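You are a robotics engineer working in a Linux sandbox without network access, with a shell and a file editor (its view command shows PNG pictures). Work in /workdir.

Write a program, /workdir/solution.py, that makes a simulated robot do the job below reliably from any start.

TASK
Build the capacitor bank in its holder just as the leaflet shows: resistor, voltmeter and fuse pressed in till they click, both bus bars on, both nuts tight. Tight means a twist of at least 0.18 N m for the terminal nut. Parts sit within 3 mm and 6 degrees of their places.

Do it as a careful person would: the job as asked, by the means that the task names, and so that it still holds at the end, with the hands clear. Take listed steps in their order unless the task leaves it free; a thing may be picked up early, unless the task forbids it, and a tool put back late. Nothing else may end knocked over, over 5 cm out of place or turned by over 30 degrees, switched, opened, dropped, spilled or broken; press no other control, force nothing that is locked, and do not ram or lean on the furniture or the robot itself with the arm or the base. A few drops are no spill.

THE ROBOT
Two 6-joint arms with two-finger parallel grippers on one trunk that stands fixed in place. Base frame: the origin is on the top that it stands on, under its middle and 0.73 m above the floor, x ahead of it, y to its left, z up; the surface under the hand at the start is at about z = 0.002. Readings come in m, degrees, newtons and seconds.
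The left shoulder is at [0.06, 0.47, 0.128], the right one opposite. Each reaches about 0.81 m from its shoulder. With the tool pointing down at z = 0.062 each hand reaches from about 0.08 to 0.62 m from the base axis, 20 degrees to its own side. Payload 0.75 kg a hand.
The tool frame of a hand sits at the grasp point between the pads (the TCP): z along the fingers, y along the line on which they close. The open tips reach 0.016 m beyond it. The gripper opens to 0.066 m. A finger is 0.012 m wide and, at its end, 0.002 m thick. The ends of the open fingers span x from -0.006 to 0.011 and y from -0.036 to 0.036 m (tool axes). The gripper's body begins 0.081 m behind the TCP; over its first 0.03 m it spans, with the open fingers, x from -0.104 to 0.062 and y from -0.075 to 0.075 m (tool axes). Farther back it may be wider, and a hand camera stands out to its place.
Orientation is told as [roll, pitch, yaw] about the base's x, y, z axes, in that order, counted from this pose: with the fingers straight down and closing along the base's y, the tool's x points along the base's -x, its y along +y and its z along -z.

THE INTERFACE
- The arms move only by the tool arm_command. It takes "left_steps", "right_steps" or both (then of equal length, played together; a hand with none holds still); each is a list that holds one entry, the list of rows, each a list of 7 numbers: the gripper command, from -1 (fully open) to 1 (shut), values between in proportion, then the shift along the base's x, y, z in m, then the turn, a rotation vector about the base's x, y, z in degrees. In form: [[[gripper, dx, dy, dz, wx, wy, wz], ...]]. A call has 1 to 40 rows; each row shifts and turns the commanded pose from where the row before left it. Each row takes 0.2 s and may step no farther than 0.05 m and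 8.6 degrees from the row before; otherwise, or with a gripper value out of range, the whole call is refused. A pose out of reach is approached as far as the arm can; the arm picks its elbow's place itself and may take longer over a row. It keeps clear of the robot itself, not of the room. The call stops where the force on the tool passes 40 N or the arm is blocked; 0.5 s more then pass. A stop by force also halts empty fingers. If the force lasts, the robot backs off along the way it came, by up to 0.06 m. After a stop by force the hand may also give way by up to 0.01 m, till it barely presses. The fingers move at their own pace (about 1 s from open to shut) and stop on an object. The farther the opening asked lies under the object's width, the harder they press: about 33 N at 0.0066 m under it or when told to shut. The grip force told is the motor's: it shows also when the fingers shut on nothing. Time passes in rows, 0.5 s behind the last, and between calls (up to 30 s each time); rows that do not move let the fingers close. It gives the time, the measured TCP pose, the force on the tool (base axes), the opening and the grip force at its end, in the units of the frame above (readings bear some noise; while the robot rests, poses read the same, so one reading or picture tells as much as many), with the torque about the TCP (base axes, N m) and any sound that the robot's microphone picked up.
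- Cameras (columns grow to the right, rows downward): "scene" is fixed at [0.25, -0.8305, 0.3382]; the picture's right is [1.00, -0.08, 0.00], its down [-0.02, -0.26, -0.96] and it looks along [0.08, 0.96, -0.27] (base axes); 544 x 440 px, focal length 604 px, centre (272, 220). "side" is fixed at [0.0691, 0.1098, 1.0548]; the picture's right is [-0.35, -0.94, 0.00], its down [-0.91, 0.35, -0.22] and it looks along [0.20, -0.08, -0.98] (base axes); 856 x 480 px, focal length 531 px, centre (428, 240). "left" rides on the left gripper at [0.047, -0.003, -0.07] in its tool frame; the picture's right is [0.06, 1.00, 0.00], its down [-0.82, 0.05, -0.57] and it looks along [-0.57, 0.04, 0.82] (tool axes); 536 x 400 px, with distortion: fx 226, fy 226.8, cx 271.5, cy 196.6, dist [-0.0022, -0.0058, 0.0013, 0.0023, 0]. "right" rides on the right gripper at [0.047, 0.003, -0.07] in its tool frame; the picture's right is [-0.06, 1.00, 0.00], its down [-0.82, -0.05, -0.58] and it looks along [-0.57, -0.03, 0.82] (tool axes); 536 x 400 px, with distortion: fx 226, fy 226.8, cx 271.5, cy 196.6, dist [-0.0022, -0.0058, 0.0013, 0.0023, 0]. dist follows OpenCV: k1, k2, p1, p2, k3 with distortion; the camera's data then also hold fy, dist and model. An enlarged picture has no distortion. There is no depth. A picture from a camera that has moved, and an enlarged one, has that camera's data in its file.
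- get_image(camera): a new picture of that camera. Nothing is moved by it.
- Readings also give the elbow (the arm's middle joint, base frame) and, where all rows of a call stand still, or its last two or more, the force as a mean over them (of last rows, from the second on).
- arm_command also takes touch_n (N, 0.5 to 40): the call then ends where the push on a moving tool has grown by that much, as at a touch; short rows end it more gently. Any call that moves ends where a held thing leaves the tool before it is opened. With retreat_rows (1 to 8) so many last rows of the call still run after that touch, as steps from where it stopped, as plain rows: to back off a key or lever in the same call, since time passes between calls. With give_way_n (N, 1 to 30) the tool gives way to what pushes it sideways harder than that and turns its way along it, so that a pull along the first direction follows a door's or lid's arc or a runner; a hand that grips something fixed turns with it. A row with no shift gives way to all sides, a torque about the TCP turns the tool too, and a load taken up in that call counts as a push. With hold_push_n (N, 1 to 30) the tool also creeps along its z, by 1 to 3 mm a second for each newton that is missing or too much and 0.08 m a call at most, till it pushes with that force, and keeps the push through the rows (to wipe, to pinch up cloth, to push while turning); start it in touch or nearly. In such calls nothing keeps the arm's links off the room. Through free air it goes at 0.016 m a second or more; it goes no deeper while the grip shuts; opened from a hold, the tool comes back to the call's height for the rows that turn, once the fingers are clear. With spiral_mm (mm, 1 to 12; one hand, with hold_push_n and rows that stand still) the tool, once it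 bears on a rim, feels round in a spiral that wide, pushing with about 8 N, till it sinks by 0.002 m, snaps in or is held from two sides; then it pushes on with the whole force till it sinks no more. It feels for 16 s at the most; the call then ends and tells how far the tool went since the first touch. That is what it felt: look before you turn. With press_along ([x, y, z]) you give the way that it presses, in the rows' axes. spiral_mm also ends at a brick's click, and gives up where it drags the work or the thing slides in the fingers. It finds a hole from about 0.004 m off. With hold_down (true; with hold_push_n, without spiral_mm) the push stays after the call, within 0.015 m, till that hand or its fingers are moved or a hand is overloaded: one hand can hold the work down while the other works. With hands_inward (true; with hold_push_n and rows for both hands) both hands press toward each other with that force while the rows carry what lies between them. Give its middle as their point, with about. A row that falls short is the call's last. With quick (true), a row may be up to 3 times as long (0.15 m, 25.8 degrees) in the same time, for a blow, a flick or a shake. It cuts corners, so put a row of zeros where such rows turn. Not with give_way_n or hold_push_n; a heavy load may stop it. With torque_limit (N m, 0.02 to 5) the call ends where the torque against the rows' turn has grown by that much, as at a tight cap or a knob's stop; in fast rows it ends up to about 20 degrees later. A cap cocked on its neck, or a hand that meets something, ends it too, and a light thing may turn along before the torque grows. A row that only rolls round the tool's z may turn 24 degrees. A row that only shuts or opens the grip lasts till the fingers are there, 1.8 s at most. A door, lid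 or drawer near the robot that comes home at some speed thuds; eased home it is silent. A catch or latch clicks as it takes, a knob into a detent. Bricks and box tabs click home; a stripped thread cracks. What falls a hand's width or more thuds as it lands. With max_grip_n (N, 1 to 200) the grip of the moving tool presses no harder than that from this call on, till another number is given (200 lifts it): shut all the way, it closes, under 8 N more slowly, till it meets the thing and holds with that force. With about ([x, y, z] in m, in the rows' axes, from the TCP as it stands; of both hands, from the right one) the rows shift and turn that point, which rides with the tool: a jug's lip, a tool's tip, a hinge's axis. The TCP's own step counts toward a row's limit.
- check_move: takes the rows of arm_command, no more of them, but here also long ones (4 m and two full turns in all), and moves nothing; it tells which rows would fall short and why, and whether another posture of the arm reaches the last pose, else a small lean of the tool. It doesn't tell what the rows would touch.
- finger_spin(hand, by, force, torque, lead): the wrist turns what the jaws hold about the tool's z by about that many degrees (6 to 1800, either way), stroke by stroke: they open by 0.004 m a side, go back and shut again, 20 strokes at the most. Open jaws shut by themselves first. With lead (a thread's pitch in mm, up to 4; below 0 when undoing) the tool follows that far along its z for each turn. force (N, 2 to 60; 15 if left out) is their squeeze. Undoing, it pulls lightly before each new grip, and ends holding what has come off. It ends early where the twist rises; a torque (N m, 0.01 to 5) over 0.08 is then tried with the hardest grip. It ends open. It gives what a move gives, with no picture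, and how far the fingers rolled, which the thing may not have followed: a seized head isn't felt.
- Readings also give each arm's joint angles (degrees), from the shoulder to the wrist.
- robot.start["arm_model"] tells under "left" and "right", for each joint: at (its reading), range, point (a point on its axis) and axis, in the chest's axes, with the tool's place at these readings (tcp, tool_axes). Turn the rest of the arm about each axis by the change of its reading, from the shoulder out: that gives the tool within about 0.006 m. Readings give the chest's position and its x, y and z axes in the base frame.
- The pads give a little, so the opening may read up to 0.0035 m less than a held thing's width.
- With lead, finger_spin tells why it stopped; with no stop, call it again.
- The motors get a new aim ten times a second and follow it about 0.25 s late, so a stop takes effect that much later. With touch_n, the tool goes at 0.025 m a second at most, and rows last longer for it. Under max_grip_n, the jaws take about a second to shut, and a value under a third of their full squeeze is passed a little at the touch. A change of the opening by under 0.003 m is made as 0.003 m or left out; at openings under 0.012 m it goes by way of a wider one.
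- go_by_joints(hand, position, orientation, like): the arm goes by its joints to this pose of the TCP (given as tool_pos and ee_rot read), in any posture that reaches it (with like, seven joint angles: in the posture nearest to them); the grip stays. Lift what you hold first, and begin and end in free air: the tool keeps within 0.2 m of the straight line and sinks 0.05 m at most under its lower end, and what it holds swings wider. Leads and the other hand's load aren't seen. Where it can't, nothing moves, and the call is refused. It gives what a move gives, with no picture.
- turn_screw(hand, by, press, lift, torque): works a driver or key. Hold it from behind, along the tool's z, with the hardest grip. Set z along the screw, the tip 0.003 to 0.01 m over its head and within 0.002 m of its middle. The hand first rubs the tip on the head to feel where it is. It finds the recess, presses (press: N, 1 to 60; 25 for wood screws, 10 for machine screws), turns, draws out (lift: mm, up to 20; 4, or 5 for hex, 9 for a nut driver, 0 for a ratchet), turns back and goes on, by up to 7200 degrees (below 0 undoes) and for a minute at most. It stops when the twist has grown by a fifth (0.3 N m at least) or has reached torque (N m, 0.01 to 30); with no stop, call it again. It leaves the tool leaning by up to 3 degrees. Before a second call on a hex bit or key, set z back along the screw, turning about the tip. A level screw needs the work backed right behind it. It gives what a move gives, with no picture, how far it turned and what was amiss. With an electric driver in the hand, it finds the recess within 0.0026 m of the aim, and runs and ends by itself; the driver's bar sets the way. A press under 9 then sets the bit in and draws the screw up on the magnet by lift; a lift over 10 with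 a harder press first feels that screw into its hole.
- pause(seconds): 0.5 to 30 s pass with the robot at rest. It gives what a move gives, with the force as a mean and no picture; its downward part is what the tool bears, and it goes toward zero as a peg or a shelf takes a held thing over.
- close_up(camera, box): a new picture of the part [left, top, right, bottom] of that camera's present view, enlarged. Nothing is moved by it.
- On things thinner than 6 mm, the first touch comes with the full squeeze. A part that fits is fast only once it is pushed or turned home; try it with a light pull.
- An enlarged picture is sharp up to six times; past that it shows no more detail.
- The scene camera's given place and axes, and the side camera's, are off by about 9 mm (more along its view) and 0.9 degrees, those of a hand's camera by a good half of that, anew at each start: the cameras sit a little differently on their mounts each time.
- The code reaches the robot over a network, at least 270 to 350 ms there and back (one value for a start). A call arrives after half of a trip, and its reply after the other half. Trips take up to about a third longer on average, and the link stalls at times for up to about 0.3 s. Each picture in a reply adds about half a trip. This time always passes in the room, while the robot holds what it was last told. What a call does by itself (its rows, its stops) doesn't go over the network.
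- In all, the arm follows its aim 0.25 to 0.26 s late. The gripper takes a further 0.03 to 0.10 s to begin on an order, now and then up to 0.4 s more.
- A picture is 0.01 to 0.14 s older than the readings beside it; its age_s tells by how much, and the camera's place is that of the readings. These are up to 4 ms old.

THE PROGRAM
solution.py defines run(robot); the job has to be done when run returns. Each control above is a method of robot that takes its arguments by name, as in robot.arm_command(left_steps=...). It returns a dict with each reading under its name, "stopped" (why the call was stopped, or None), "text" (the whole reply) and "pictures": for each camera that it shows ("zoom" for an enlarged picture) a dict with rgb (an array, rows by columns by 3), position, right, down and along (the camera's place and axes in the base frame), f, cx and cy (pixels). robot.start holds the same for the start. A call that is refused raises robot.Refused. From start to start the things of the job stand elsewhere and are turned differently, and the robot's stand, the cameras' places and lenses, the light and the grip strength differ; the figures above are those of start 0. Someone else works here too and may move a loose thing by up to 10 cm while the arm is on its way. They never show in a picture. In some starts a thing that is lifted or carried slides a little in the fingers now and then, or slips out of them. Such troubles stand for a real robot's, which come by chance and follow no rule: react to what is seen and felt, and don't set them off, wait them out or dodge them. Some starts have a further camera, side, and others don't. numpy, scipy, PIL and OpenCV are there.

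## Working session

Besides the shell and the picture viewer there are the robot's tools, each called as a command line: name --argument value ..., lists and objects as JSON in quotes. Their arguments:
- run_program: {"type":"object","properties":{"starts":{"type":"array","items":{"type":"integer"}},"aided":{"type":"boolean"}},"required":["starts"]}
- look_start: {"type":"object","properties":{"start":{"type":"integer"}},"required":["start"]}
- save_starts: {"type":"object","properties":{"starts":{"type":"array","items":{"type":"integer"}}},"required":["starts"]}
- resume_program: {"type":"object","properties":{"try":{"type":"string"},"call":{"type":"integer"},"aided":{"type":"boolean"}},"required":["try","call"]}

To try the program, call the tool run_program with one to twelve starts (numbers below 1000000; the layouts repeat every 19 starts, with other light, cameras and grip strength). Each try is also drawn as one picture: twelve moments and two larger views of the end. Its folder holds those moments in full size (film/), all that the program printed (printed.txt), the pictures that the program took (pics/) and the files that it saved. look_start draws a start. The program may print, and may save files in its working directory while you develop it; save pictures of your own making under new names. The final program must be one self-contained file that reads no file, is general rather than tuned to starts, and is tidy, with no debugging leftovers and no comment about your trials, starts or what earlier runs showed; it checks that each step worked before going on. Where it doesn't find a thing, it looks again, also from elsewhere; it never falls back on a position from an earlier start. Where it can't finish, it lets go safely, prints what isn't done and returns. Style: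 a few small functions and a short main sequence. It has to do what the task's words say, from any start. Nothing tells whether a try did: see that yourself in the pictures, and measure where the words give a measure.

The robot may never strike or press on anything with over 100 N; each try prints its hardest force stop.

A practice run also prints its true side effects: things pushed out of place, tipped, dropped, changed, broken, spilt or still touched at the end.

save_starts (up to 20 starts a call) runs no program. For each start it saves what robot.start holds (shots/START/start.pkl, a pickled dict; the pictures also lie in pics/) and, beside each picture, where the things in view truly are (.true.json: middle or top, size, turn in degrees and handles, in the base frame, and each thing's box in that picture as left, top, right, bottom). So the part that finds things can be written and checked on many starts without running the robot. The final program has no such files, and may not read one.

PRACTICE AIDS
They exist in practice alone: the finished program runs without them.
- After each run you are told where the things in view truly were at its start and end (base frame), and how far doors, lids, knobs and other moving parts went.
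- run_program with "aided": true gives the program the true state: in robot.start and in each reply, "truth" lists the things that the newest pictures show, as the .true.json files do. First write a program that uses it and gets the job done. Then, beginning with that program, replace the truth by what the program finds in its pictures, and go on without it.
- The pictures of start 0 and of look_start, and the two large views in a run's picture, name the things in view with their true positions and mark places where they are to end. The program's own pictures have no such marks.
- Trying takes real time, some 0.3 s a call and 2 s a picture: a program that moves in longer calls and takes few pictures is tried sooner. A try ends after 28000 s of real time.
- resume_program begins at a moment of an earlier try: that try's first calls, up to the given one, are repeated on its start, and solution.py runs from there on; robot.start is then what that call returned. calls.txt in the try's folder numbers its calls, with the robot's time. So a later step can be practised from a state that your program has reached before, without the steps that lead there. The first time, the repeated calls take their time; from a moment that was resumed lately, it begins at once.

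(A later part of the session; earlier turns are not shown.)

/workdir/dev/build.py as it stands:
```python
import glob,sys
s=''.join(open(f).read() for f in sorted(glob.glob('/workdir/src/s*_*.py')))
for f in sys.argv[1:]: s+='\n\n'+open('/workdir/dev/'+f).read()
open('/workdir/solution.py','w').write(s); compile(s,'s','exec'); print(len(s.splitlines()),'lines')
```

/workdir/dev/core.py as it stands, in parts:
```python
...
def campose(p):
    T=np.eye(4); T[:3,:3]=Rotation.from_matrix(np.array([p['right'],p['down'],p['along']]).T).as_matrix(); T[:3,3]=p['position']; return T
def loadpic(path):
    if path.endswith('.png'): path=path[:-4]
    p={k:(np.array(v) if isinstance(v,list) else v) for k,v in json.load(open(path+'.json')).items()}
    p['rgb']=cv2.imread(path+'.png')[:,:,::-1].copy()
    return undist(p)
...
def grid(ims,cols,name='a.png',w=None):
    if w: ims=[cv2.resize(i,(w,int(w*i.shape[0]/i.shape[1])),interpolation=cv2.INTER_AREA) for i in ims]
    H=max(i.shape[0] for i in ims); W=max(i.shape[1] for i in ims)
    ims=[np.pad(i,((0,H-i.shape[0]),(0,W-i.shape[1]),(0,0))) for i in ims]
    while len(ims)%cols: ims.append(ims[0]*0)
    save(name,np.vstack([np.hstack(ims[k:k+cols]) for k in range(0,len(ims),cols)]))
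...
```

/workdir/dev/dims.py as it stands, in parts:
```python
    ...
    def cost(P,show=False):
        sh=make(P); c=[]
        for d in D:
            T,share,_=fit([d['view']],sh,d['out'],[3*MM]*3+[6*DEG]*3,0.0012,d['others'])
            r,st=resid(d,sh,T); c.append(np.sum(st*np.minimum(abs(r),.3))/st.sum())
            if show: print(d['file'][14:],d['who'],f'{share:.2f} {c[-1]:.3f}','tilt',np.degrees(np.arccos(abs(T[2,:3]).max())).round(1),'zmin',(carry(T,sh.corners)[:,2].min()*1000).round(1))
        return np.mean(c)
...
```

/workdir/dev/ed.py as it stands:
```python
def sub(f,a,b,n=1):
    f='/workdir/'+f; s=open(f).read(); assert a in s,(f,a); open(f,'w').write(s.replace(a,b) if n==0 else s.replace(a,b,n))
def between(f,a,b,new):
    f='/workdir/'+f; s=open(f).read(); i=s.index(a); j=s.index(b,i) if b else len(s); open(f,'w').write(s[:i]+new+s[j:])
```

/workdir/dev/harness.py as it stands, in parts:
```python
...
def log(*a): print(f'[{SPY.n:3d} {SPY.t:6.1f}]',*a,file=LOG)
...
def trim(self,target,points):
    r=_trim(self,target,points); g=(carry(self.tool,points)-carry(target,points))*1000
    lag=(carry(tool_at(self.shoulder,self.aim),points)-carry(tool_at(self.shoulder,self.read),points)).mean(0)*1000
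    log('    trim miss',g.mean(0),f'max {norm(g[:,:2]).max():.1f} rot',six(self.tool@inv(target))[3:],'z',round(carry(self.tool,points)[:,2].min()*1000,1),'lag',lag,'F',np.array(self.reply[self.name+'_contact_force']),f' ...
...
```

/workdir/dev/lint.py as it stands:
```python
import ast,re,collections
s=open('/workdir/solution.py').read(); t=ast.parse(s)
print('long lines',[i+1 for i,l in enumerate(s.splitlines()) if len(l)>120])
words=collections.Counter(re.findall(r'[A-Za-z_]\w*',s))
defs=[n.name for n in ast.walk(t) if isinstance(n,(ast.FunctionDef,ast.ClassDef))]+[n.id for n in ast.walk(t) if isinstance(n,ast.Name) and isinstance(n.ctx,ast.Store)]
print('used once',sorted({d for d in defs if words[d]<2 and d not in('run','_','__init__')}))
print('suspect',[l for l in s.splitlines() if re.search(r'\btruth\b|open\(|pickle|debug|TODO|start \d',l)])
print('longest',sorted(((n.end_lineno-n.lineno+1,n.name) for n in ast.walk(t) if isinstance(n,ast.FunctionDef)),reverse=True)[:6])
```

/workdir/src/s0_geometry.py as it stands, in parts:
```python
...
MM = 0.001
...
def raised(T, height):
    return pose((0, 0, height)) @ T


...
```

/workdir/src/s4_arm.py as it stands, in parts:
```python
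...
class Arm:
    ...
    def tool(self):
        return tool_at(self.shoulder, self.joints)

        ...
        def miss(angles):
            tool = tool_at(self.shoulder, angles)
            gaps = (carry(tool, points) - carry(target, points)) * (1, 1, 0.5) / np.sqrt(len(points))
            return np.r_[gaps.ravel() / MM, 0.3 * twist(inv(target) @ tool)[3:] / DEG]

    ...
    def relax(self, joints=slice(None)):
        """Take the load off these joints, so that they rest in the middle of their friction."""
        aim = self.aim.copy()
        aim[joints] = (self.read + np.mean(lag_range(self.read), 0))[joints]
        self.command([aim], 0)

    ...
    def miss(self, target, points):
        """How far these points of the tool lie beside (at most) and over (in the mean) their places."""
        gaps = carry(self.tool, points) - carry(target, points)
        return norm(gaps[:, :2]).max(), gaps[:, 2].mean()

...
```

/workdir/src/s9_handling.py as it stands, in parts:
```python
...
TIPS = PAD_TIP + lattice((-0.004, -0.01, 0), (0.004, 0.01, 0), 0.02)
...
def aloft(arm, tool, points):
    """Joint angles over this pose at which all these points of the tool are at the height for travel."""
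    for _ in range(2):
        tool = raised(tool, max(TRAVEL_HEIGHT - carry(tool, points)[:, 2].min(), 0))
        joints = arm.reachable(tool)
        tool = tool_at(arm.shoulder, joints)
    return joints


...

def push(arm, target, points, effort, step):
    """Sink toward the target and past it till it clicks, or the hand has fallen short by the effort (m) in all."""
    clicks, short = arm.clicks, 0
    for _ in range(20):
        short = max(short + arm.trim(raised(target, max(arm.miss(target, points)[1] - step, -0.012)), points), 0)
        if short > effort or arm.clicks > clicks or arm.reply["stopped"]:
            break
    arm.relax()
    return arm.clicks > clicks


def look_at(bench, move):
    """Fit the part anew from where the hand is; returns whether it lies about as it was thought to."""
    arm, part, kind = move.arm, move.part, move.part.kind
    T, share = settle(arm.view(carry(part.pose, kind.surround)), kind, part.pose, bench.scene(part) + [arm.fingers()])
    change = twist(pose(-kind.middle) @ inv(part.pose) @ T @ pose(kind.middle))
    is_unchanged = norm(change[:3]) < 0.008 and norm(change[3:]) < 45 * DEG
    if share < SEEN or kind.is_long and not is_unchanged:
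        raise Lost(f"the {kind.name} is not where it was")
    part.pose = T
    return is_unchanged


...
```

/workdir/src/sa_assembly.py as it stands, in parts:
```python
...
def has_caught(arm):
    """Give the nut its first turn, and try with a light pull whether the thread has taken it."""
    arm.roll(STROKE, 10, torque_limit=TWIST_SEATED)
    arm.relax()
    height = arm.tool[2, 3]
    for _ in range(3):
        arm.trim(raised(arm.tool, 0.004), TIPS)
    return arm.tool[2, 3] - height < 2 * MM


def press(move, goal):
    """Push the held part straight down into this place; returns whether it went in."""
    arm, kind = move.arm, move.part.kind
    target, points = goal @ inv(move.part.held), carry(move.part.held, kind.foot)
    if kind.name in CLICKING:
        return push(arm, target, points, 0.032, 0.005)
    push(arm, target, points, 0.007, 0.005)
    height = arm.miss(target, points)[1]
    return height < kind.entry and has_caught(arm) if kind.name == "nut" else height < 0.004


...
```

```bash
cd /workdir/dev && cat > /tmp/edit3.py <<'EOF'
from ed import *
sub('src/sa_assembly.py','''    for _ in range(3):
        arm.trim(raised(arm.tool, 0.004), TIPS)
    return arm.tool[2, 3] - height < 2 * MM''','''    for _ in range(2):
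        arm.trim(raised(arm.tool, 0.004), TIPS)
    return arm.tool[2, 3] - height < 1.5 * MM''')
sub('src/sa_assembly.py','return push(arm, target, points, 0.032, 0.005)','return push(arm, target, points, 0.032, 0.005, kind.entry - 0.002)')
between('src/s9_handling.py','def push(','def look_at(','''def push(arm, target, points, effort, step, rim=np.inf):
    """Sink toward the target and past it till it clicks, or the hand has fallen short by the effort (m) in all.

    What has strayed aside and bears on a rim this high over the target is pushed no harder.
    """
    clicks, short = arm.clicks, 0
    for _ in range(20):
        short = max(short + arm.trim(raised(target, max(arm.miss(target, points)[1] - step, -0.012)), points), 0)
        beside, over = arm.miss(target, points)
        is_on_rim = short > 0.006 and over > rim and beside > 2 * MM
        if short > effort or is_on_rim or arm.clicks > clicks or arm.reply["stopped"]:
            break
    arm.relax()
    return arm.clicks > clicks


''')
EOF
PYTHONPATH=. python3 /tmp/edit3.py; cd ..; python3 dev/build.py; python3 dev/lint.py; cd runs; python3 - <<'EOF'
# replay the rim rule on all logged presses
import glob,re
E={'resistor':4.7,'voltmeter':4.7,'fuse':9.8}; n=0
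for f in sorted(glob.glob('0[2-4]*/log.txt')):
    if f<'028': continue
    kind=None; tr=[]; seen=False
    for l in open(f):
        if 'MOVE' in l:
            m=re.search(r'MOVE (.*?) cost.* place (\w+)',l); kind=m[1] if m[2]!='None' else None; tr=[]; seen=False
        elif 'place_seen' in l: tr=[]; seen=True
        elif 'TROUBLE' in l: kind=None
        elif 'trim miss' in l:
            try: tr.append((float(re.search(r' z ([\d.-]+)',l)[1])-10,float(re.search(r'short ([\d.-]+)',l)[1]),float(re.search(r'max ([\d.]+)',l)[1])))
            except: pass
        elif 'pushed' in l and kind in E and seen:
            s=0; n+=1
            for i,(z,sh,mx) in enumerate(tr):
                s=max(s+sh,0)
                if s>6 and z>E[kind] and mx>2: print(kind,'True' in l,f[:12],round(z,1),mx,i,len(tr)); break
            tr=[]; seen=False
print(n)
EOF
```

```text
1728 lines
long lines []
used once []
suspect []
longest [(36, 'calibrate'), (32, 'fit'), (27, 'likest'), (26, 'grasp_costs'), (25, 'spots'), (23, 'viewpoint')]
fuse True 028_start140 10.0 3.0 9 16
voltmeter False 028_start143 7.0 2.3 10 18
voltmeter True 028_start143 5.1 2.4 7 12
voltmeter True 033_start216 4.8 2.7 8 14
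fuse False 039_start323 10.9 3.5 10 19
voltmeter True 040_start343 5.0 2.1 10 15
fuse False 041_start344 10.4 2.3 10 21
fuse False 041_start353 10.7 3.5 10 23
voltmeter True 041_start355 6.5 3.5 7 13
184
```

```bash
cd /workdir/dev && python3 -c "
from ed import *
sub('src/sa_assembly.py','0.032, 0.005, kind.entry - 0.002)','0.032, 0.005, 0.85 * kind.entry)')"; cd ..; python3 dev/build.py; python3 dev/lint.py; cp solution.py bak/solution_042.py; cp -r src bak/src_0520; grep -n "open(\|pickle\|truth\|/workdir" solution.py
```

```text
1728 lines
long lines []
used once []
suspect []
longest [(36, 'calibrate'), (32, 'fit'), (27, 'likest'), (26, 'grasp_costs'), (25, 'spots'), (23, 'viewpoint')]
```

run_program --starts '[400,401,402,403,404,405,406,407,408,409,410,411]' --aided false

```text
start 400: the program ran to its end; ended at 1683 s after 836 calls; force stops 0; side effects: none; picture: runs/042_start400/film.png
truly, at the start (base frame, m): can capacitor middle [0.189, -0.075, 0.036], turned -161.0 degrees; can capacitor middle [0.477, 0.073, 0.037], turned 73.0 degrees; can capacitor middle [0.458, 0.191, 0.037], turned -19.0 degrees; can capacitor middle [0.544, 0.244, 0.035], turned 162.0 degrees; red bus bar middle [0.079, -0.194, 0.014], turned 95.0 degrees; black bus bar middle [0.207, 0.191, 0.016], turned 74.0 degrees; terminal nut middle [0.259, -0.232, 0.011], turned -79.0 degrees; terminal nut middle [0.378, -0.243, 0.011], turned -77.0 degrees; voltmeter middle [0.258, -0.075, 0.014], turned 62.0 degrees; bleed resistor middle [0.209, 0.025, 0.01], turned -17.0 degrees; fuse cartridge middle [0.472, -0.002, 0.011], turned 109.0 degrees; leaflet middle [0.626, -0.063, 0.133], turned -92.0 degrees; brass spacer middle [0.265, -0.42,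 0.015], turned -90.0 degrees; thrust collar middle [0.335, -0.42, 0.007], turned -90.0 degrees; thumb nut middle [0.405, -0.42, 0.011], turned -90.0 degrees; green stator coil middle [0.335, -0.485, 0.013], turned -40.0 degrees
truly, at the end (base frame, m): can capacitor middle [0.369, -0.121, 0.045], turned -90.0 degrees; can capacitor middle [0.369, -0.067, 0.045], turned -90.0 degrees; can capacitor middle [0.369, 0.041, 0.045], turned -89.0 degrees; can capacitor middle [0.369, -0.013, 0.045], turned -90.0 degrees; red bus bar middle [0.382, -0.066, 0.087], turned -90.0 degrees; black bus bar middle [0.362, -0.013, 0.087], turned 90.0 degrees; terminal nut middle [0.362, 0.095, 0.085], turned -71.0 degrees; terminal nut middle [0.382, -0.175, 0.085], turned -97.0 degrees; voltmeter middle [0.314, -0.04, 0.022], turned -90.0 degrees; bleed resistor middle [0.314, 0.045, 0.021], turned -90.0 degrees; fuse cartridge middle [0.314, -0.126, 0.026], turned -172.0 degrees; clamp nut middle [0.306, 0.58, 0.074], turned -90.0 degrees; clamp bridge middle [0.26, 0.58, 0.072], turned -90.0 degrees; clamp nut middle [0.214, 0.58, 0.074], turned -90.0 degrees; green stator coil middle [0.335, -0.485, 0.013], turned -40.0 degrees; green stator coil middle [0.265, -0.485, 0.013], turned 110.0 degrees
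The capacitor bank is built.

start 401: the program ran to its end; ended at 1715 s after 831 calls; force stops 0; side effects: none; picture: runs/042_start401/film.png
truly, at the start (base frame, m): can capacitor middle [0.113, 0.009, 0.035], turned 173.0 degrees; can capacitor middle [0.157, 0.135, 0.035], turned -119.0 degrees; can capacitor middle [0.559, 0.282, 0.035], turned 47.0 degrees; can capacitor middle [0.355, 0.266, 0.037], turned -54.0 degrees; red bus bar middle [0.174, -0.162, 0.015], turned 107.0 degrees; black bus bar middle [0.231, 0.166, 0.016], turned 98.0 degrees; terminal nut middle [0.317, -0.163, 0.011], turned -119.0 degrees; terminal nut middle [0.428, -0.141, 0.011], turned 155.0 degrees; voltmeter middle [0.353, -0.259, 0.014], turned 171.0 degrees; bleed resistor middle [0.472, 0.084, 0.01], turned 120.0 degrees; fuse cartridge middle [0.402, -0.194, 0.011], turned 176.0 degrees; brass spacer middle [0.265, -0.37, 0.015], turned -90.0 degrees; thrust collar middle [0.335, -0.37, 0.007], turned -90.0 degrees; thumb nut middle [0.405, -0.37, 0.011], turned -90.0 degrees; green stator coil middle [0.335, -0.435, 0.013], turned -40.0 degrees; green stator coil middle [0.265, -0.435, 0.013], turned 110.0 degrees
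truly, at the end (base frame, m): can capacitor middle [0.369, -0.071, 0.045], turned -90.0 degrees; can capacitor middle [0.369, -0.017, 0.045], turned -88.0 degrees; can capacitor middle [0.369, 0.037, 0.045], turned -89.0 degrees; can capacitor middle [0.369, 0.091, 0.045], turned -90.0 degrees; red bus bar middle [0.383, -0.016, 0.087], turned -90.0 degrees; black bus bar middle [0.362, 0.037, 0.087], turned 90.0 degrees; terminal nut middle [0.362, 0.145, 0.085], turned -82.0 degrees; terminal nut middle [0.382, -0.125, 0.085], turned 57.0 degrees; voltmeter middle [0.314, 0.01, 0.022], turned -90.0 degrees; bleed resistor middle [0.314, 0.095, 0.022], turned -90.0 degrees; fuse cartridge middle [0.314, -0.075, 0.026], turned -30.0 degrees; clamp bridge middle [0.26, 0.63, 0.072], turned -90.0 degrees; green stator coil middle [0.335, -0.435, 0.013], turned -40.0 degrees; white stator coil middle [0.335, -0.505, 0.013], turned 160.0 degrees; clamp nut middle [0.214, 0.63, 0.074], turned -90.0 degrees; green stator coil middle [0.265, -0.435, 0.013], turned 110.0 degrees
trying again: the resistor is not where it was
The capacitor bank is built.

start 402: the program ran to its end; ended at 1819 s after 904 calls; force stops 0; side effects: none; picture: runs/042_start402/film.png
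truly, at the start (base frame, m): can capacitor middle [0.464, -0.061, 0.037], turned -163.0 degrees; can capacitor middle [0.307, 0.267, 0.037], turned -130.0 degrees; can capacitor middle [0.385, 0.211, 0.037], turned 114.0 degrees; can capacitor middle [0.095, 0.025, 0.035], turned 18.0 degrees; red bus bar middle [0.453, -0.267, 0.016], turned 83.0 degrees; black bus bar middle [0.473, 0.112, 0.016], turned -84.0 degrees; terminal nut middle [0.216, -0.309, 0.011], turned 130.0 degrees; terminal nut middle [0.069, -0.17, 0.009], turned -108.0 degrees; voltmeter middle [0.202, -0.172, 0.014], turned -61.0 degrees; bleed resistor middle [0.235, -0.029, 0.01], turned -73.0 degrees; fuse cartridge middle [0.376, -0.291, 0.011], turned -164.0 degrees; brass spacer middle [0.265, -0.42, 0.015], turned -90.0 degrees; thrust collar middle [0.335, -0.42, 0.007], turned -90.0 degrees; thumb nut middle [0.405, -0.42, 0.011], turned -90.0 degrees; leaflet middle [0.619, -0.04, 0.133], turned -90.0 degrees; green stator coil middle [0.265, -0.485, 0.013], turned 110.0 degrees
truly, at the end (base frame, m): can capacitor middle [0.369, -0.121, 0.045], turned -90.0 degrees; can capacitor middle [0.369, -0.013, 0.045], turned -92.0 degrees; can capacitor middle [0.369, 0.041, 0.045], turned -88.0 degrees; can capacitor middle [0.369, -0.067, 0.045], turned -89.0 degrees; red bus bar middle [0.383, -0.067, 0.087], turned -90.0 degrees; black bus bar middle [0.362, -0.013, 0.087], turned 90.0 degrees; terminal nut middle [0.382, -0.175, 0.085], turned -134.0 degrees; terminal nut middle [0.362, 0.095, 0.085], turned -172.0 degrees; voltmeter middle [0.314, -0.04, 0.022], turned -90.0 degrees; bleed resistor middle [0.314, 0.045, 0.021], turned -90.0 degrees; fuse cartridge middle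 [0.314, -0.125, 0.026], turned -30.0 degrees; clamp nut middle [0.306, 0.58, 0.074], turned -90.0 degrees; clamp bridge middle [0.26, 0.58, 0.072], turned -90.0 degrees; clamp nut middle [0.214, 0.58, 0.074], turned -90.0 degrees; green stator coil middle [0.335, -0.485, 0.013], turned -40.0 degrees; green stator coil middle [0.265, -0.485, 0.013], turned 110.0 degrees
trying again: the red bar does not go into its place
The capacitor bank is built.

start 403: the program ran to its end; ended at 1623 s after 811 calls; force stops 0; side effects: none; picture: runs/042_start403/film.png
truly, at the start (base frame, m): can capacitor middle [0.484, -0.155, 0.037], turned -89.0 degrees; can capacitor middle [0.445, 0.048, 0.037], turned 150.0 degrees; can capacitor middle [0.44, 0.168, 0.037], turned 146.0 degrees; can capacitor middle [0.152, 0.126, 0.035], turned -65.0 degrees; red bus bar middle [0.252, -0.338, 0.016], turned 91.0 degrees; black bus bar middle [0.117, -0.202, 0.014], turned 123.0 degrees; terminal nut middle [0.455, -0.321, 0.011], turned 178.0 degrees; terminal nut middle [0.36, -0.315, 0.011], turned -86.0 degrees; voltmeter middle [0.469, -0.46, 0.014], turned 173.0 degrees; bleed resistor middle [0.466, -0.066, 0.01], turned -26.0 degrees; fuse cartridge middle [0.48, -0.373, 0.011], turned 177.0 degrees; clamp nut middle [0.306, 0.48, 0.074], turned -90.0 degrees; clamp bridge middle [0.26, 0.48, 0.072], turned -90.0 degrees; clamp nut middle [0.214, 0.48, 0.074], turned -90.0 degrees; burnt coil middle [0.26, 0.48, 0.035], turned -90.0 degrees; leaflet middle [0.494, 0.5, 0.133], turned -90.0 degrees
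truly, at the end (base frame, m): can capacitor middle [0.369, -0.113, 0.045], turned -90.0 degrees; can capacitor middle [0.369, -0.221, 0.045], turned -90.0 degrees; can capacitor middle [0.369, -0.059, 0.045], turned -91.0 degrees; can capacitor middle [0.369, -0.167, 0.045], turned -90.0 degrees; red bus bar middle [0.383, -0.167, 0.087], turned -90.0 degrees; black bus bar middle [0.363, -0.112, 0.087], turned 90.0 degrees; terminal nut middle [0.382, -0.275, 0.085], turned -66.0 degrees; terminal nut middle [0.362, -0.005, 0.085], turned -92.0 degrees; voltmeter middle [0.314, -0.14, 0.022], turned -90.0 degrees; bleed resistor middle [0.314, -0.055, 0.021], turned -90.0 degrees; fuse cartridge middle [0.314, -0.225, 0.026], turned 36.0 degrees; clamp nut middle [0.306, 0.48, 0.074], turned -90.0 degrees; clamp bridge middle [0.26, 0.48, 0.072], turned -90.0 degrees; clamp nut middle [0.214, 0.48, 0.074], turned -90.0 degrees; burnt coil middle [0.26, 0.48, 0.035], turned -90.0 degrees; leaflet middle [0.494, 0.5, 0.133], turned -90.0 degrees
The capacitor bank is built.

start 404: the program ran to its end; ended at 2039 s after 1032 calls; force stops 0; side effects: none; picture: runs/042_start404/film.png
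truly, at the start (base frame, m): can capacitor middle [0.222, -0.033, 0.037], turned 80.0 degrees; can capacitor middle [0.377, 0.302, 0.037], turned 18.0 degrees; can capacitor middle [0.308, 0.221, 0.037], turned 136.0 degrees; can capacitor middle [0.46, 0.307, 0.037], turned -47.0 degrees; red bus bar middle [0.119, -0.136, 0.015], turned 27.0 degrees; black bus bar middle [0.102, 0.116, 0.015], turned 10.0 degrees; terminal nut middle [0.472, 0.028, 0.011], turned -104.0 degrees; terminal nut middle [0.434, -0.308, 0.011], turned -134.0 degrees; voltmeter middle [0.276, -0.237, 0.014], turned 1.0 degrees; bleed resistor middle [0.459, -0.033, 0.01], turned 147.0 degrees; fuse cartridge middle [0.445, 0.116, 0.011], turned 69.0 degrees; brass spacer middle [0.265, -0.37, 0.015], turned -90.0 degrees; thrust collar middle [0.335, -0.37, 0.007], turned -90.0 degrees; leaflet middle [0.616, -0.071, 0.133], turned -92.0 degrees; thumb nut middle [0.405, -0.37, 0.011], turned -90.0 degrees; green stator coil middle [0.335, -0.435, 0.013], turned -40.0 degrees
truly, at the end (base frame, m): can capacitor middle [0.369, -0.071, 0.045], turned -91.0 degrees; can capacitor middle [0.369, 0.037, 0.045], turned -90.0 degrees; can capacitor middle [0.369, -0.017, 0.045], turned -90.0 degrees; can capacitor middle [0.369, 0.091, 0.045], turned -90.0 degrees; red bus bar middle [0.383, -0.016, 0.087], turned -90.0 degrees; black bus bar middle [0.362, 0.036, 0.087], turned 90.0 degrees; terminal nut middle [0.362, 0.145, 0.085], turned -111.0 degrees; terminal nut middle [0.382, -0.125, 0.085], turned -155.0 degrees; voltmeter middle [0.314, 0.01, 0.022], turned -90.0 degrees; bleed resistor middle [0.314, 0.095, 0.021], turned -90.0 degrees; fuse cartridge middle [0.314,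 -0.075, 0.026], turned 88.0 degrees; clamp nut middle [0.306, 0.63, 0.074], turned -90.0 degrees; white stator coil middle [0.335, -0.505, 0.013], turned 160.0 degrees; green stator coil middle [0.335, -0.435, 0.013], turned -40.0 degrees; clamp bridge middle [0.26, 0.63, 0.072], turned -90.0 degrees; yellow stator coil middle [0.265, -0.505, 0.013], turned -90.0 degrees
trying again: the fuse has turned in the fingers
The capacitor bank is built.

start 405: the program ran to its end; ended at 1874 s after 926 calls; force stops 0; side effects: none; picture: runs/042_start405/film.png
truly, at the start (base frame, m): can capacitor middle [0.438, 0.292, 0.037], turned -121.0 degrees; can capacitor middle [0.468, 0.039, 0.037], turned -82.0 degrees; can capacitor middle [0.216, 0.277, 0.037], turned 80.0 degrees; can capacitor middle [0.13, 0.197, 0.035], turned 105.0 degrees; red bus bar middle [0.128, -0.142, 0.015], turned 130.0 degrees; black bus bar middle [0.119, 0.097, 0.015], turned -165.0 degrees; terminal nut middle [0.273, -0.017, 0.011], turned -93.0 degrees; terminal nut middle [0.24, -0.366, 0.01], turned -166.0 degrees; voltmeter middle [0.458, -0.375, 0.014], turned 70.0 degrees; bleed resistor middle [0.398, -0.252, 0.01], turned -180.0 degrees; fuse cartridge middle [0.443, -0.186, 0.011], turned 94.0 degrees; leaflet middle [0.622, -0.022, 0.133], turned -92.0 degrees; brass spacer middle [0.265, -0.42, 0.015], turned -90.0 degrees; thrust collar middle [0.335, -0.42, 0.007], turned -90.0 degrees; thumb nut middle [0.405, -0.42, 0.011], turned -90.0 degrees; green stator coil middle [0.335, -0.485, 0.013], turned -40.0 degrees
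truly, at the end (base frame, m): can capacitor middle [0.369, 0.041, 0.045], turned -89.0 degrees; can capacitor middle [0.369, -0.067, 0.045], turned -89.0 degrees; can capacitor middle [0.369, -0.013, 0.045], turned -90.0 degrees; can capacitor middle [0.369, -0.121, 0.045], turned -90.0 degrees; red bus bar middle [0.383, -0.066, 0.087], turned -90.0 degrees; black bus bar middle [0.363, -0.014, 0.087], turned 90.0 degrees; terminal nut middle [0.382, -0.175, 0.085], turned -39.0 degrees; terminal nut middle [0.362, 0.095, 0.085], turned 37.0 degrees; voltmeter middle [0.314, -0.04, 0.022], turned -90.0 degrees; bleed resistor middle [0.314, 0.045, 0.021], turned -90.0 degrees; fuse cartridge middle [0.314, -0.125, 0.027], turned -13.0 degrees; clamp nut middle [0.306, 0.58, 0.074], turned -90.0 degrees; clamp bridge middle [0.26, 0.58, 0.072], turned -90.0 degrees; clamp nut middle [0.214, 0.58, 0.074], turned -90.0 degrees; green stator coil middle [0.335, -0.485, 0.013], turned -40.0 degrees; green stator coil middle [0.265, -0.485, 0.013], turned 110.0 degrees
trying again: the left hand was stopped on its way (stopped in row 5 (left hand): the held thing left the tool; the commanded pose is now the measured one)
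trying again: the right hand was stopped on its way (stopped in row 4 (right hand): the held thing left the tool; the commanded pose is now the measured one)
The capacitor bank is built.

start 406: the program ran to its end; ended at 1582 s after 785 calls; force stops 0; side effects: none; picture: runs/042_start406/film.png
truly, at the start (base frame, m): can capacitor middle [0.432, 0.32, 0.037], turned 116.0 degrees; can capacitor middle [0.408, 0.419, 0.035], turned 160.0 degrees; can capacitor middle [0.199, 0.175, 0.037], turned 108.0 degrees; can capacitor middle [0.467, 0.208, 0.037], turned 101.0 degrees; red bus bar middle [0.176, -0.096, 0.015], turned 167.0 degrees; black bus bar middle [0.237, 0.334, 0.016], turned 131.0 degrees; terminal nut middle [0.462, 0.041, 0.011], turned 9.0 degrees; terminal nut middle [0.371, -0.145, 0.011], turned -17.0 degrees; voltmeter middle [0.322, -0.23, 0.014], turned -73.0 degrees; bleed resistor middle [0.42, -0.175, 0.01], turned -88.0 degrees; fuse cartridge middle [0.116, 0.095, 0.009], turned -137.0 degrees; thrust collar middle [0.335, -0.32, 0.007], turned -90.0 degrees; thumb nut middle [0.405, -0.32, 0.011], turned -90.0 degrees; brass spacer middle [0.265, -0.32, 0.015], turned -90.0 degrees; leaflet middle [0.619, 0.06, 0.133], turned -90.0 degrees; green stator coil middle [0.335, -0.385, 0.013], turned -40.0 degrees
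truly, at the end (base frame, m): can capacitor middle [0.369, 0.141, 0.045], turned -90.0 degrees; can capacitor middle [0.369, -0.021, 0.045], turned -90.0 degrees; can capacitor middle [0.369, 0.033, 0.045], turned -89.0 degrees; can capacitor middle [0.369, 0.087, 0.045], turned -90.0 degrees; red bus bar middle [0.383, 0.034, 0.087], turned -90.0 degrees; black bus bar middle [0.361, 0.086, 0.087], turned 90.0 degrees; terminal nut middle [0.362, 0.195, 0.085], turned -106.0 degrees; terminal nut middle [0.382, -0.075, 0.085], turned -40.0 degrees; voltmeter middle [0.314, 0.06, 0.022], turned -90.0 degrees; bleed resistor middle [0.314, 0.145, 0.021], turned -90.0 degrees; fuse cartridge middle [0.314, -0.025, 0.026], turned -56.0 degrees; white stator coil middle [0.335, -0.455, 0.013], turned 160.0 degrees; yellow stator coil middle [0.265, -0.455, 0.013], turned -90.0 degrees; white stator coil middle [0.405, -0.455, 0.013], turned 10.0 degrees; green stator coil middle [0.335, -0.385, 0.013], turned -40.0 degrees; green stator coil middle [0.265, -0.385, 0.013], turned 110.0 degrees
The capacitor bank is built.

start 407: the program ran to its end; ended at 1500 s after 747 calls; force stops 0; side effects: none; picture: runs/042_start407/film.png
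truly, at the start (base frame, m): can capacitor middle [0.456, 0.079, 0.037], turned 174.0 degrees; can capacitor middle [0.237, 0.186, 0.037], turned 55.0 degrees; can capacitor middle [0.414, 0.263, 0.037], turned 119.0 degrees; can capacitor middle [0.469, 0.189, 0.037], turned 0.0 degrees; red bus bar middle [0.155, -0.025, 0.014], turned -91.0 degrees; black bus bar middle [0.128, 0.243, 0.014], turned -95.0 degrees; terminal nut middle [0.216, -0.083, 0.011], turned 178.0 degrees; terminal nut middle [0.381, -0.268, 0.01], turned 114.0 degrees; voltmeter middle [0.481, -0.046, 0.014], turned -66.0 degrees; bleed resistor middle [0.215, 0.03, 0.01], turned 100.0 degrees; fuse cartridge middle [0.401, -0.158, 0.011], turned -106.0 degrees; brass spacer middle [0.265, -0.32, 0.015], turned -90.0 degrees; thrust collar middle [0.335, -0.32, 0.007], turned -90.0 degrees; thumb nut middle [0.405, -0.32, 0.011], turned -90.0 degrees; green stator coil middle [0.335, -0.385, 0.013], turned -40.0 degrees; green stator coil middle [0.265, -0.385, 0.013], turned 110.0 degrees
truly, at the end (base frame, m): can capacitor middle [0.369, -0.021, 0.045], turned -90.0 degrees; can capacitor middle [0.369, 0.033, 0.045], turned -90.0 degrees; can capacitor middle [0.369, 0.141, 0.045], turned -90.0 degrees; can capacitor middle [0.369, 0.087, 0.045], turned -90.0 degrees; red bus bar middle [0.383, 0.034, 0.087], turned -90.0 degrees; black bus bar middle [0.363, 0.086, 0.087], turned 90.0 degrees; terminal nut middle [0.362, 0.195, 0.085], turned 164.0 degrees; terminal nut middle [0.382, -0.075, 0.085], turned 91.0 degrees; voltmeter middle [0.314, 0.06, 0.022], turned -90.0 degrees; bleed resistor middle [0.314, 0.145, 0.021], turned -90.0 degrees; fuse cartridge middle [0.314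, -0.025, 0.026], turned -39.0 degrees; white stator coil middle [0.335, -0.455, 0.013], turned 160.0 degrees; yellow stator coil middle [0.265, -0.455, 0.013], turned -90.0 degrees; green stator coil middle [0.335, -0.385, 0.013], turned -40.0 degrees; white stator coil middle [0.405, -0.455, 0.013], turned 10.0 degrees; green stator coil middle [0.265, -0.385, 0.013], turned 110.0 degrees
The capacitor bank is built.

start 408: the program ran to its end; ended at 1594 s after 818 calls; force stops 0; side effects: none; picture: runs/042_start408/film.png
truly, at the start (base frame, m): can capacitor middle [0.396, 0.24, 0.037], turned -13.0 degrees; can capacitor middle [0.146, 0.192, 0.035], turned -110.0 degrees; can capacitor middle [0.448, 0.143, 0.037], turned 87.0 degrees; can capacitor middle [0.232, 0.357, 0.037], turned 140.0 degrees; red bus bar middle [0.491, -0.311, 0.016], turned -3.0 degrees; black bus bar middle [0.289, 0.182, 0.016], turned 69.0 degrees; terminal nut middle [0.16, -0.161, 0.009], turned -167.0 degrees; terminal nut middle [0.452, -0.002, 0.011], turned -34.0 degrees; voltmeter middle [0.224, -0.289, 0.014], turned 157.0 degrees; bleed resistor middle [0.465, -0.162, 0.01], turned 16.0 degrees; fuse cartridge middle [0.475, -0.075, 0.011], turned 29.0 degrees; thrust collar middle [0.335, -0.42, 0.007], turned -90.0 degrees; thumb nut middle [0.405, -0.42, 0.011], turned -90.0 degrees; brass spacer middle [0.265, -0.42, 0.015], turned -90.0 degrees; green stator coil middle [0.335, -0.485, 0.013], turned -40.0 degrees; yellow stator coil middle [0.405, -0.485, 0.013], turned 60.0 degrees
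truly, at the end (base frame, m): can capacitor middle [0.369, -0.013, 0.045], turned -90.0 degrees; can capacitor middle [0.369, -0.121, 0.045], turned -90.0 degrees; can capacitor middle [0.369, 0.041, 0.045], turned -90.0 degrees; can capacitor middle [0.369, -0.067, 0.045], turned -89.0 degrees; red bus bar middle [0.383, -0.066, 0.087], turned -90.0 degrees; black bus bar middle [0.362, -0.013, 0.087], turned 90.0 degrees; terminal nut middle [0.382, -0.175, 0.085], turned -155.0 degrees; terminal nut middle [0.362, 0.095, 0.085], turned -99.0 degrees; voltmeter middle [0.314, -0.04, 0.022], turned -90.0 degrees; bleed resistor middle [0.314, 0.045, 0.022], turned -90.0 degrees; fuse cartridge middle [0.314, -0.125, 0.026], turned -23.0 degrees; clamp bridge middle [0.26, 0.58, 0.072], turned -90.0 degrees; clamp nut middle [0.214, 0.58, 0.074], turned -90.0 degrees; green stator coil middle [0.335, -0.485, 0.013], turned -40.0 degrees; green stator coil middle [0.265, -0.485, 0.013], turned 110.0 degrees; leaflet middle [0.494, 0.6, 0.133], turned -90.0 degrees
The capacitor bank is built.

start 409: the program ran to its end; ended at 1028 s after 500 calls; force stops 0; side effects: none; picture: runs/042_start409/film.png
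truly, at the start (base frame, m): can capacitor middle [0.33, 0.267, 0.037], turned -60.0 degrees; can capacitor middle [0.117, 0.33, 0.035], turned 8.0 degrees; can capacitor middle [0.249, 0.198, 0.037], turned -117.0 degrees; can capacitor middle [0.132, 0.242, 0.035], turned 14.0 degrees; red bus bar middle [0.261, -0.026, 0.016], turned -87.0 degrees; black bus bar middle [0.161, -0.057, 0.014], turned 75.0 degrees; terminal nut middle [0.46, 0.125, 0.011], turned 131.0 degrees; terminal nut middle [0.357, -0.147, 0.011], turned 82.0 degrees; voltmeter middle [0.458, -0.093, 0.014], turned 130.0 degrees; bleed resistor middle [0.481, -0.221, 0.01], turned 34.0 degrees; fuse cartridge middle [0.267, -0.261, 0.011], turned -91.0 degrees; thrust collar middle [0.335, -0.32, 0.007], turned -90.0 degrees; thumb nut middle [0.405, -0.32, 0.011], turned -90.0 degrees; brass spacer middle [0.265, -0.32, 0.015], turned -90.0 degrees; leaflet middle [0.622, 0.09, 0.133], turned -92.0 degrees; green stator coil middle [0.335, -0.385, 0.013], turned -40.0 degrees
truly, at the end (base frame, m): can capacitor middle [0.369, 0.141, 0.045], turned -89.0 degrees; can capacitor middle [0.369, 0.033, 0.045], turned -90.0 degrees; can capacitor middle [0.369, 0.087, 0.045], turned -89.0 degrees; can capacitor middle [0.026, 0.171, 0.018], turned 3.0 degrees; red bus bar middle [0.261, -0.026, 0.016], turned -87.0 degrees; black bus bar middle [0.161, -0.057, 0.014], turned 75.0 degrees; terminal nut middle [0.46, 0.125, 0.011], turned 131.0 degrees; terminal nut middle [0.357, -0.147, 0.011], turned 82.0 degrees; voltmeter middle [0.314, 0.06, 0.022], turned -90.0 degrees; bleed resistor middle [0.314, 0.145, 0.021], turned -90.0 degrees; fuse cartridge middle [0.314, -0.025, 0.026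], turned -139.0 degrees; white stator coil middle [0.335, -0.455, 0.013], turned 160.0 degrees; yellow stator coil middle [0.265, -0.455, 0.013], turned -90.0 degrees; white stator coil middle [0.405, -0.455, 0.013], turned 10.0 degrees; green stator coil middle [0.335, -0.385, 0.013], turned -40.0 degrees; clamp nut middle [0.306, 0.68, 0.074], turned -90.0 degrees
trying again: the fuse is not where it was
trying again: the fuse is not where it was
trying again: the left hand was stopped on its way (stopped in row 5 (left hand): the held thing left the tool; the commanded pose is now the measured one)
Stopped, as no can is found within reach. Not fitted: can, black bar, red bar, nut, nut

start 410: the program ran to its end; ended at 1665 s after 815 calls; force stops 0; side effects: none; picture: runs/042_start410/film.png
truly, at the start (base frame, m): can capacitor middle [0.333, 0.255, 0.037], turned -84.0 degrees; can capacitor middle [0.443, 0.181, 0.037], turned 138.0 degrees; can capacitor middle [0.092, 0.095, 0.035], turned 114.0 degrees; can capacitor middle [0.367, 0.169, 0.037], turned -119.0 degrees; red bus bar middle [0.155, -0.083, 0.015], turned -113.0 degrees; black bus bar middle [0.256, 0.064, 0.016], turned 91.0 degrees; terminal nut middle [0.179, -0.271, 0.009], turned -5.0 degrees; terminal nut middle [0.448, -0.035, 0.011], turned 15.0 degrees; voltmeter middle [0.371, -0.252, 0.014], turned -126.0 degrees; bleed resistor middle [0.489, -0.29, 0.01], turned -91.0 degrees; fuse cartridge middle [0.247, -0.16, 0.011], turned 67.0 degrees; brass spacer middle [0.265, -0.42, 0.015], turned -90.0 degrees; thrust collar middle [0.335, -0.42, 0.007], turned -90.0 degrees; leaflet middle [0.623, 0.017, 0.133], turned -89.0 degrees; thumb nut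 middle [0.405, -0.42, 0.011], turned -90.0 degrees; green stator coil middle [0.265, -0.485, 0.013], turned 110.0 degrees
truly, at the end (base frame, m): can capacitor middle [0.369, -0.067, 0.045], turned -90.0 degrees; can capacitor middle [0.369, -0.013, 0.045], turned -90.0 degrees; can capacitor middle [0.369, -0.121, 0.045], turned -90.0 degrees; can capacitor middle [0.369, 0.041, 0.045], turned -91.0 degrees; red bus bar middle [0.382, -0.066, 0.087], turned -90.0 degrees; black bus bar middle [0.362, -0.013, 0.087], turned 90.0 degrees; terminal nut middle [0.362, 0.095, 0.085], turned 33.0 degrees; terminal nut middle [0.382, -0.175, 0.085], turned -109.0 degrees; voltmeter middle [0.314, -0.04, 0.022], turned -90.0 degrees; bleed resistor middle [0.314, 0.045, 0.021], turned -90.0 degrees; fuse cartridge middle [0.314, -0.125, 0.026], turned 45.0 degrees; clamp nut middle [0.306, 0.58, 0.074], turned -90.0 degrees; clamp bridge middle [0.26, 0.58, 0.072], turned -90.0 degrees; clamp nut middle [0.214, 0.58, 0.074], turned -90.0 degrees; burnt coil middle [0.26, 0.58, 0.035], turned -90.0 degrees; green stator coil middle [0.335, -0.485, 0.013], turned -40.0 degrees
trying again: something is in the hand's way
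The capacitor bank is built.

start 411: the program ran to its end; ended at 1435 s after 731 calls; force stops 0; side effects: none; picture: runs/042_start411/film.png
truly, at the start (base frame, m): can capacitor middle [0.381, 0.359, 0.037], turned -160.0 degrees; can capacitor middle [0.455, 0.384, 0.037], turned 87.0 degrees; can capacitor middle [0.279, 0.402, 0.037], turned 5.0 degrees; can capacitor middle [0.261, 0.17, 0.037], turned 17.0 degrees; red bus bar middle [0.222, -0.146, 0.016], turned 99.0 degrees; black bus bar middle [0.118, 0.127, 0.014], turned 62.0 degrees; terminal nut middle [0.266, 0.076, 0.011], turned 8.0 degrees; terminal nut middle [0.461, -0.129, 0.011], turned -46.0 degrees; voltmeter middle [0.456, 0.068, 0.014], turned 99.0 degrees; bleed resistor middle [0.387, -0.234, 0.01], turned 29.0 degrees; fuse cartridge middle [0.34, -0.15, 0.011], turned 146.0 degrees; leaflet middle [0.623, 0.062, 0.133], turned -91.0 degrees; brass spacer middle [0.265, -0.32, 0.015], turned -90.0 degrees; thrust collar middle [0.335, -0.32, 0.007], turned -90.0 degrees; thumb nut middle [0.405, -0.32, 0.011], turned -90.0 degrees; green stator coil middle [0.265, -0.385, 0.013], turned 110.0 degrees
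truly, at the end (base frame, m): can capacitor middle [0.369, 0.033, 0.045], turned -90.0 degrees; can capacitor middle [0.369, 0.087, 0.045], turned -90.0 degrees; can capacitor middle [0.369, -0.021, 0.045], turned -90.0 degrees; can capacitor middle [0.369, 0.141, 0.045], turned -90.0 degrees; red bus bar middle [0.383, 0.033, 0.087], turned -90.0 degrees; black bus bar middle [0.362, 0.087, 0.087], turned 90.0 degrees; terminal nut middle [0.362, 0.195, 0.085], turned 164.0 degrees; terminal nut middle [0.382, -0.075, 0.085], turned 68.0 degrees; voltmeter middle [0.314, 0.06, 0.022], turned -90.0 degrees; bleed resistor middle [0.314, 0.145, 0.021], turned -90.0 degrees; fuse cartridge middle [0.314, -0.025, 0.026], turned -107.0 degrees; white stator coil middle [0.335, -0.455, 0.013], turned 160.0 degrees; yellow stator coil middle [0.265, -0.455, 0.013], turned -90.0 degrees; white stator coil middle [0.405, -0.455, 0.013], turned 10.0 degrees; green stator coil middle [0.335, -0.385, 0.013], turned -40.0 degrees; green stator coil middle [0.265, -0.385, 0.013], turned 110.0 degrees
trying again: something is in the hand's way
The capacitor bank is built.
```

View /workdir/runs/042_start409/film.png

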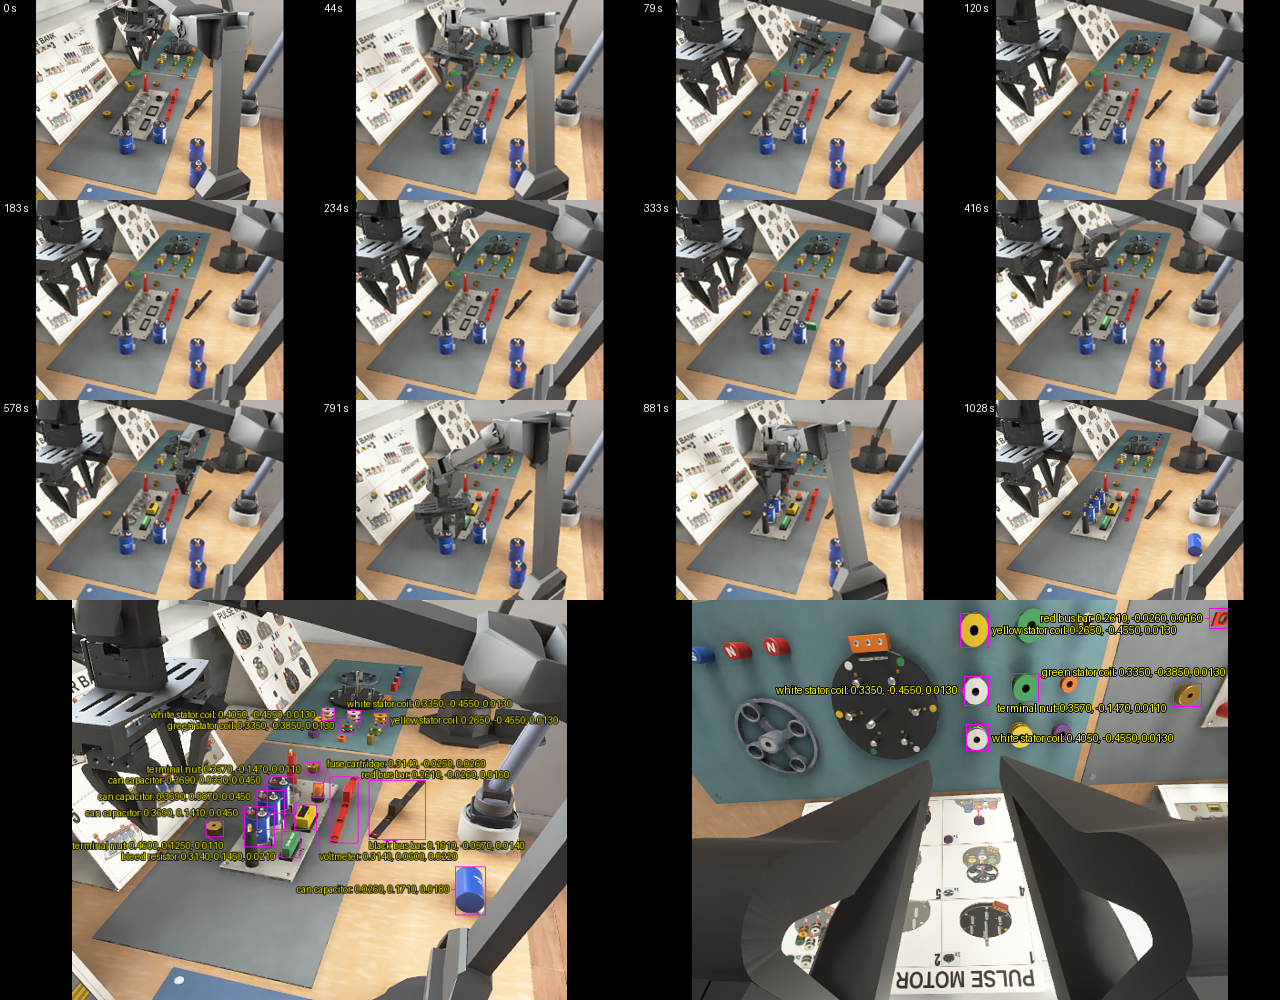

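```bash
cd /workdir; cat src/s3_kinematics.py; ls runs/042_start409 runs/042_start409/pics | tail -40 | tr '\n' ' '; tail -60 runs/042_start409/calls.txt | cut -c1-150
```

```text
# ---------------------------------------------------------------- the arms' joints (degrees)

LINKS = [("z", (0, 0, 0)), ("y", (0, 0, 0)), ("y", (0.06, 0, 0.3)), ("z", (0, 0, 0.3)), ("y", (0, 0, 0)),
         ("z", (0, 0, 0.1997))]
LINK_POSES = [pose(shift) for _, shift in LINKS]
WAIST_RANGES = {"left": (-75, 100), "right": (-100, 75)}
OTHER_RANGES = [(-95, 66), (31, 146), (-110, 110), (8, 122), (-165, 165)]


def link_frames(shoulder, joints):
    frames = [pose(shoulder)]
    for k, (axis, _) in enumerate(LINKS):
        frames.append(frames[-1] @ LINK_POSES[k] @ spin(axis, joints[..., k]))
    return frames[1:]


def tool_at(shoulder, joints):
    return link_frames(shoulder, joints)[-1]


def joints_for(shoulder, tool):
    """The joint angles, elbow up, that put the tool there; out of reach the elbow comes out straight."""
    wrist = tool[..., :3, 3] - LINKS[5][1][2] * tool[..., :3, 2] - shoulder
    (offset, _, rise), fore = LINKS[2][1], LINKS[3][1][2]
    upper, crook = np.hypot(offset, rise), np.arctan2(offset, rise)
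    bend = np.arccos(np.clip((norm(wrist) ** 2 - upper ** 2 - fore ** 2) / (2 * upper * fore), -1, 1))
    lean = np.arctan2(norm(wrist[..., :2]), wrist[..., 2]) - np.arctan2(np.sin(bend), upper / fore + np.cos(bend))
    waist, lift, elbow = heading(wrist), (lean - crook) / DEG, (bend + crook) / DEG
    R = spin("y", -lift - elbow) @ spin("z", -waist) @ tool
    return np.stack([waist, lift, elbow, heading(R[..., 2]), np.arccos(np.clip(R[..., 2, 2], -1, 1)) / DEG,
                     heading(R[..., 2, :] * (-1, 1, 1, 1))], -1)


def lag_range(joints):
    """How far the aim of each joint lies from its reading: the sag, less and plus the friction."""
    lift, fore = joints[1] * DEG, (joints[1] + joints[2]) * DEG
    hand = tool_at(np.zeros(3), np.r_[0, joints[1:]])[0, 2]
    sag = -np.array([0, 0.83 * np.sin(lift + 0.2) + 0.66 * np.sin(fore) + 0.26 * hand,
                     0.45 * np.sin(fore) + 0.18 * hand, 0, 0, 0])
    friction = np.array([0.1, 0.1 + 0.45 * abs(sag[1]), 0.27, 0.12, 0.16, 0.1])
    return sag - friction, sag + friction
487_zoom.json 487_zoom.png 489_zoom.json 489_zoom.png 491_zoom.json 491_zoom.png 498_zoom.json 498_zoom.png 502_zoom.json 502_zoom.png 504_zoom.json 504_zoom.png 507_zoom.json 507_zoom.png 509_zoom.json 509_zoom.png 511_zoom.json 511_zoom.png 513_zoom.json 513_zoom.png 515_zoom.json 515_zoom.png 522_zoom.json 522_zoom.png 524_zoom.json 524_zoom.png 527_zoom.json 527_zoom.png 528_zoom.json 528_zoom.png 543_zoom.json 543_zoom.png 545_zoom.json 545_zoom.png 547_zoom.json 547_zoom.png 549_zoom.json 549_zoom.png 551_zoom.json 551_zoom.png 441 898.5 s close_up
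442 900.6 s arm_command
443 901.7 s arm_command
444 903.2 s arm_command
445 904.6 s arm_command
446 906.3 s arm_command
447 908.1 s arm_command
448 908.5 s close_up
449 911.0 s arm_command
450 913.1 s arm_command
451 918.2 s arm_command
452 918.7 s close_up
453 923.0 s arm_command
454 923.4 s close_up
455 933.3 s arm_command
456 933.7 s close_up
457 937.5 s arm_command
458 938.0 s close_up
459 947.8 s arm_command
460 948.1 s close_up
461 951.5 s arm_command
462 951.9 s close_up
463 953.6 s arm_command
464 954.0 s close_up
465 956.1 s arm_command
466 957.1 s arm_command
467 958.6 s arm_command
468 960.0 s arm_command
469 961.7 s arm_command
470 963.5 s arm_command
471 964.0 s close_up
472 969.5 s arm_command
473 969.9 s close_up
474 972.6 s arm_command
475 973.7 s arm_command
476 974.1 s close_up
477 974.9 s close_up
478 976.4 s arm_command
479 977.7 s arm_command
480 979.1 s arm_command
481 980.3 s arm_command
482 981.8 s arm_command
483 983.3 s arm_command
484 984.8 s arm_command
485 986.3 s arm_command
486 987.7 s arm_command
487 988.8 s arm_command
488 990.7 s arm_command
489 992.8 s arm_command
490 995.0 s arm_command
491 995.4 s close_up
492 1001.9 s arm_command
493 1002.2 s close_up
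494 1006.5 s arm_command
495 1006.9 s close_up
496 1015.4 s arm_command
497 1015.8 s close_up
498 1019.0 s arm_command
499 1019.4 s close_up
500 1027.6 s arm_command
```

```bash
cd /workdir/dev; python3 - <<'EOF'
from core import *
fs=sorted(glob.glob('/workdir/runs/042_start409/pics/*_zoom.png'))[-20:]
ims=[]
for f in fs:
    p=loadpic(f); im=cv2.resize(p['rgb'],(320,240)); cv2.putText(im,os.path.basename(f)[:3]+' %.2f %.2f %.2f'%tuple(p['position']),(4,18),0,.55,(255,0,255),2); ims.append(im)
grid(ims,5)
EOF
```

```text
(no output)
```

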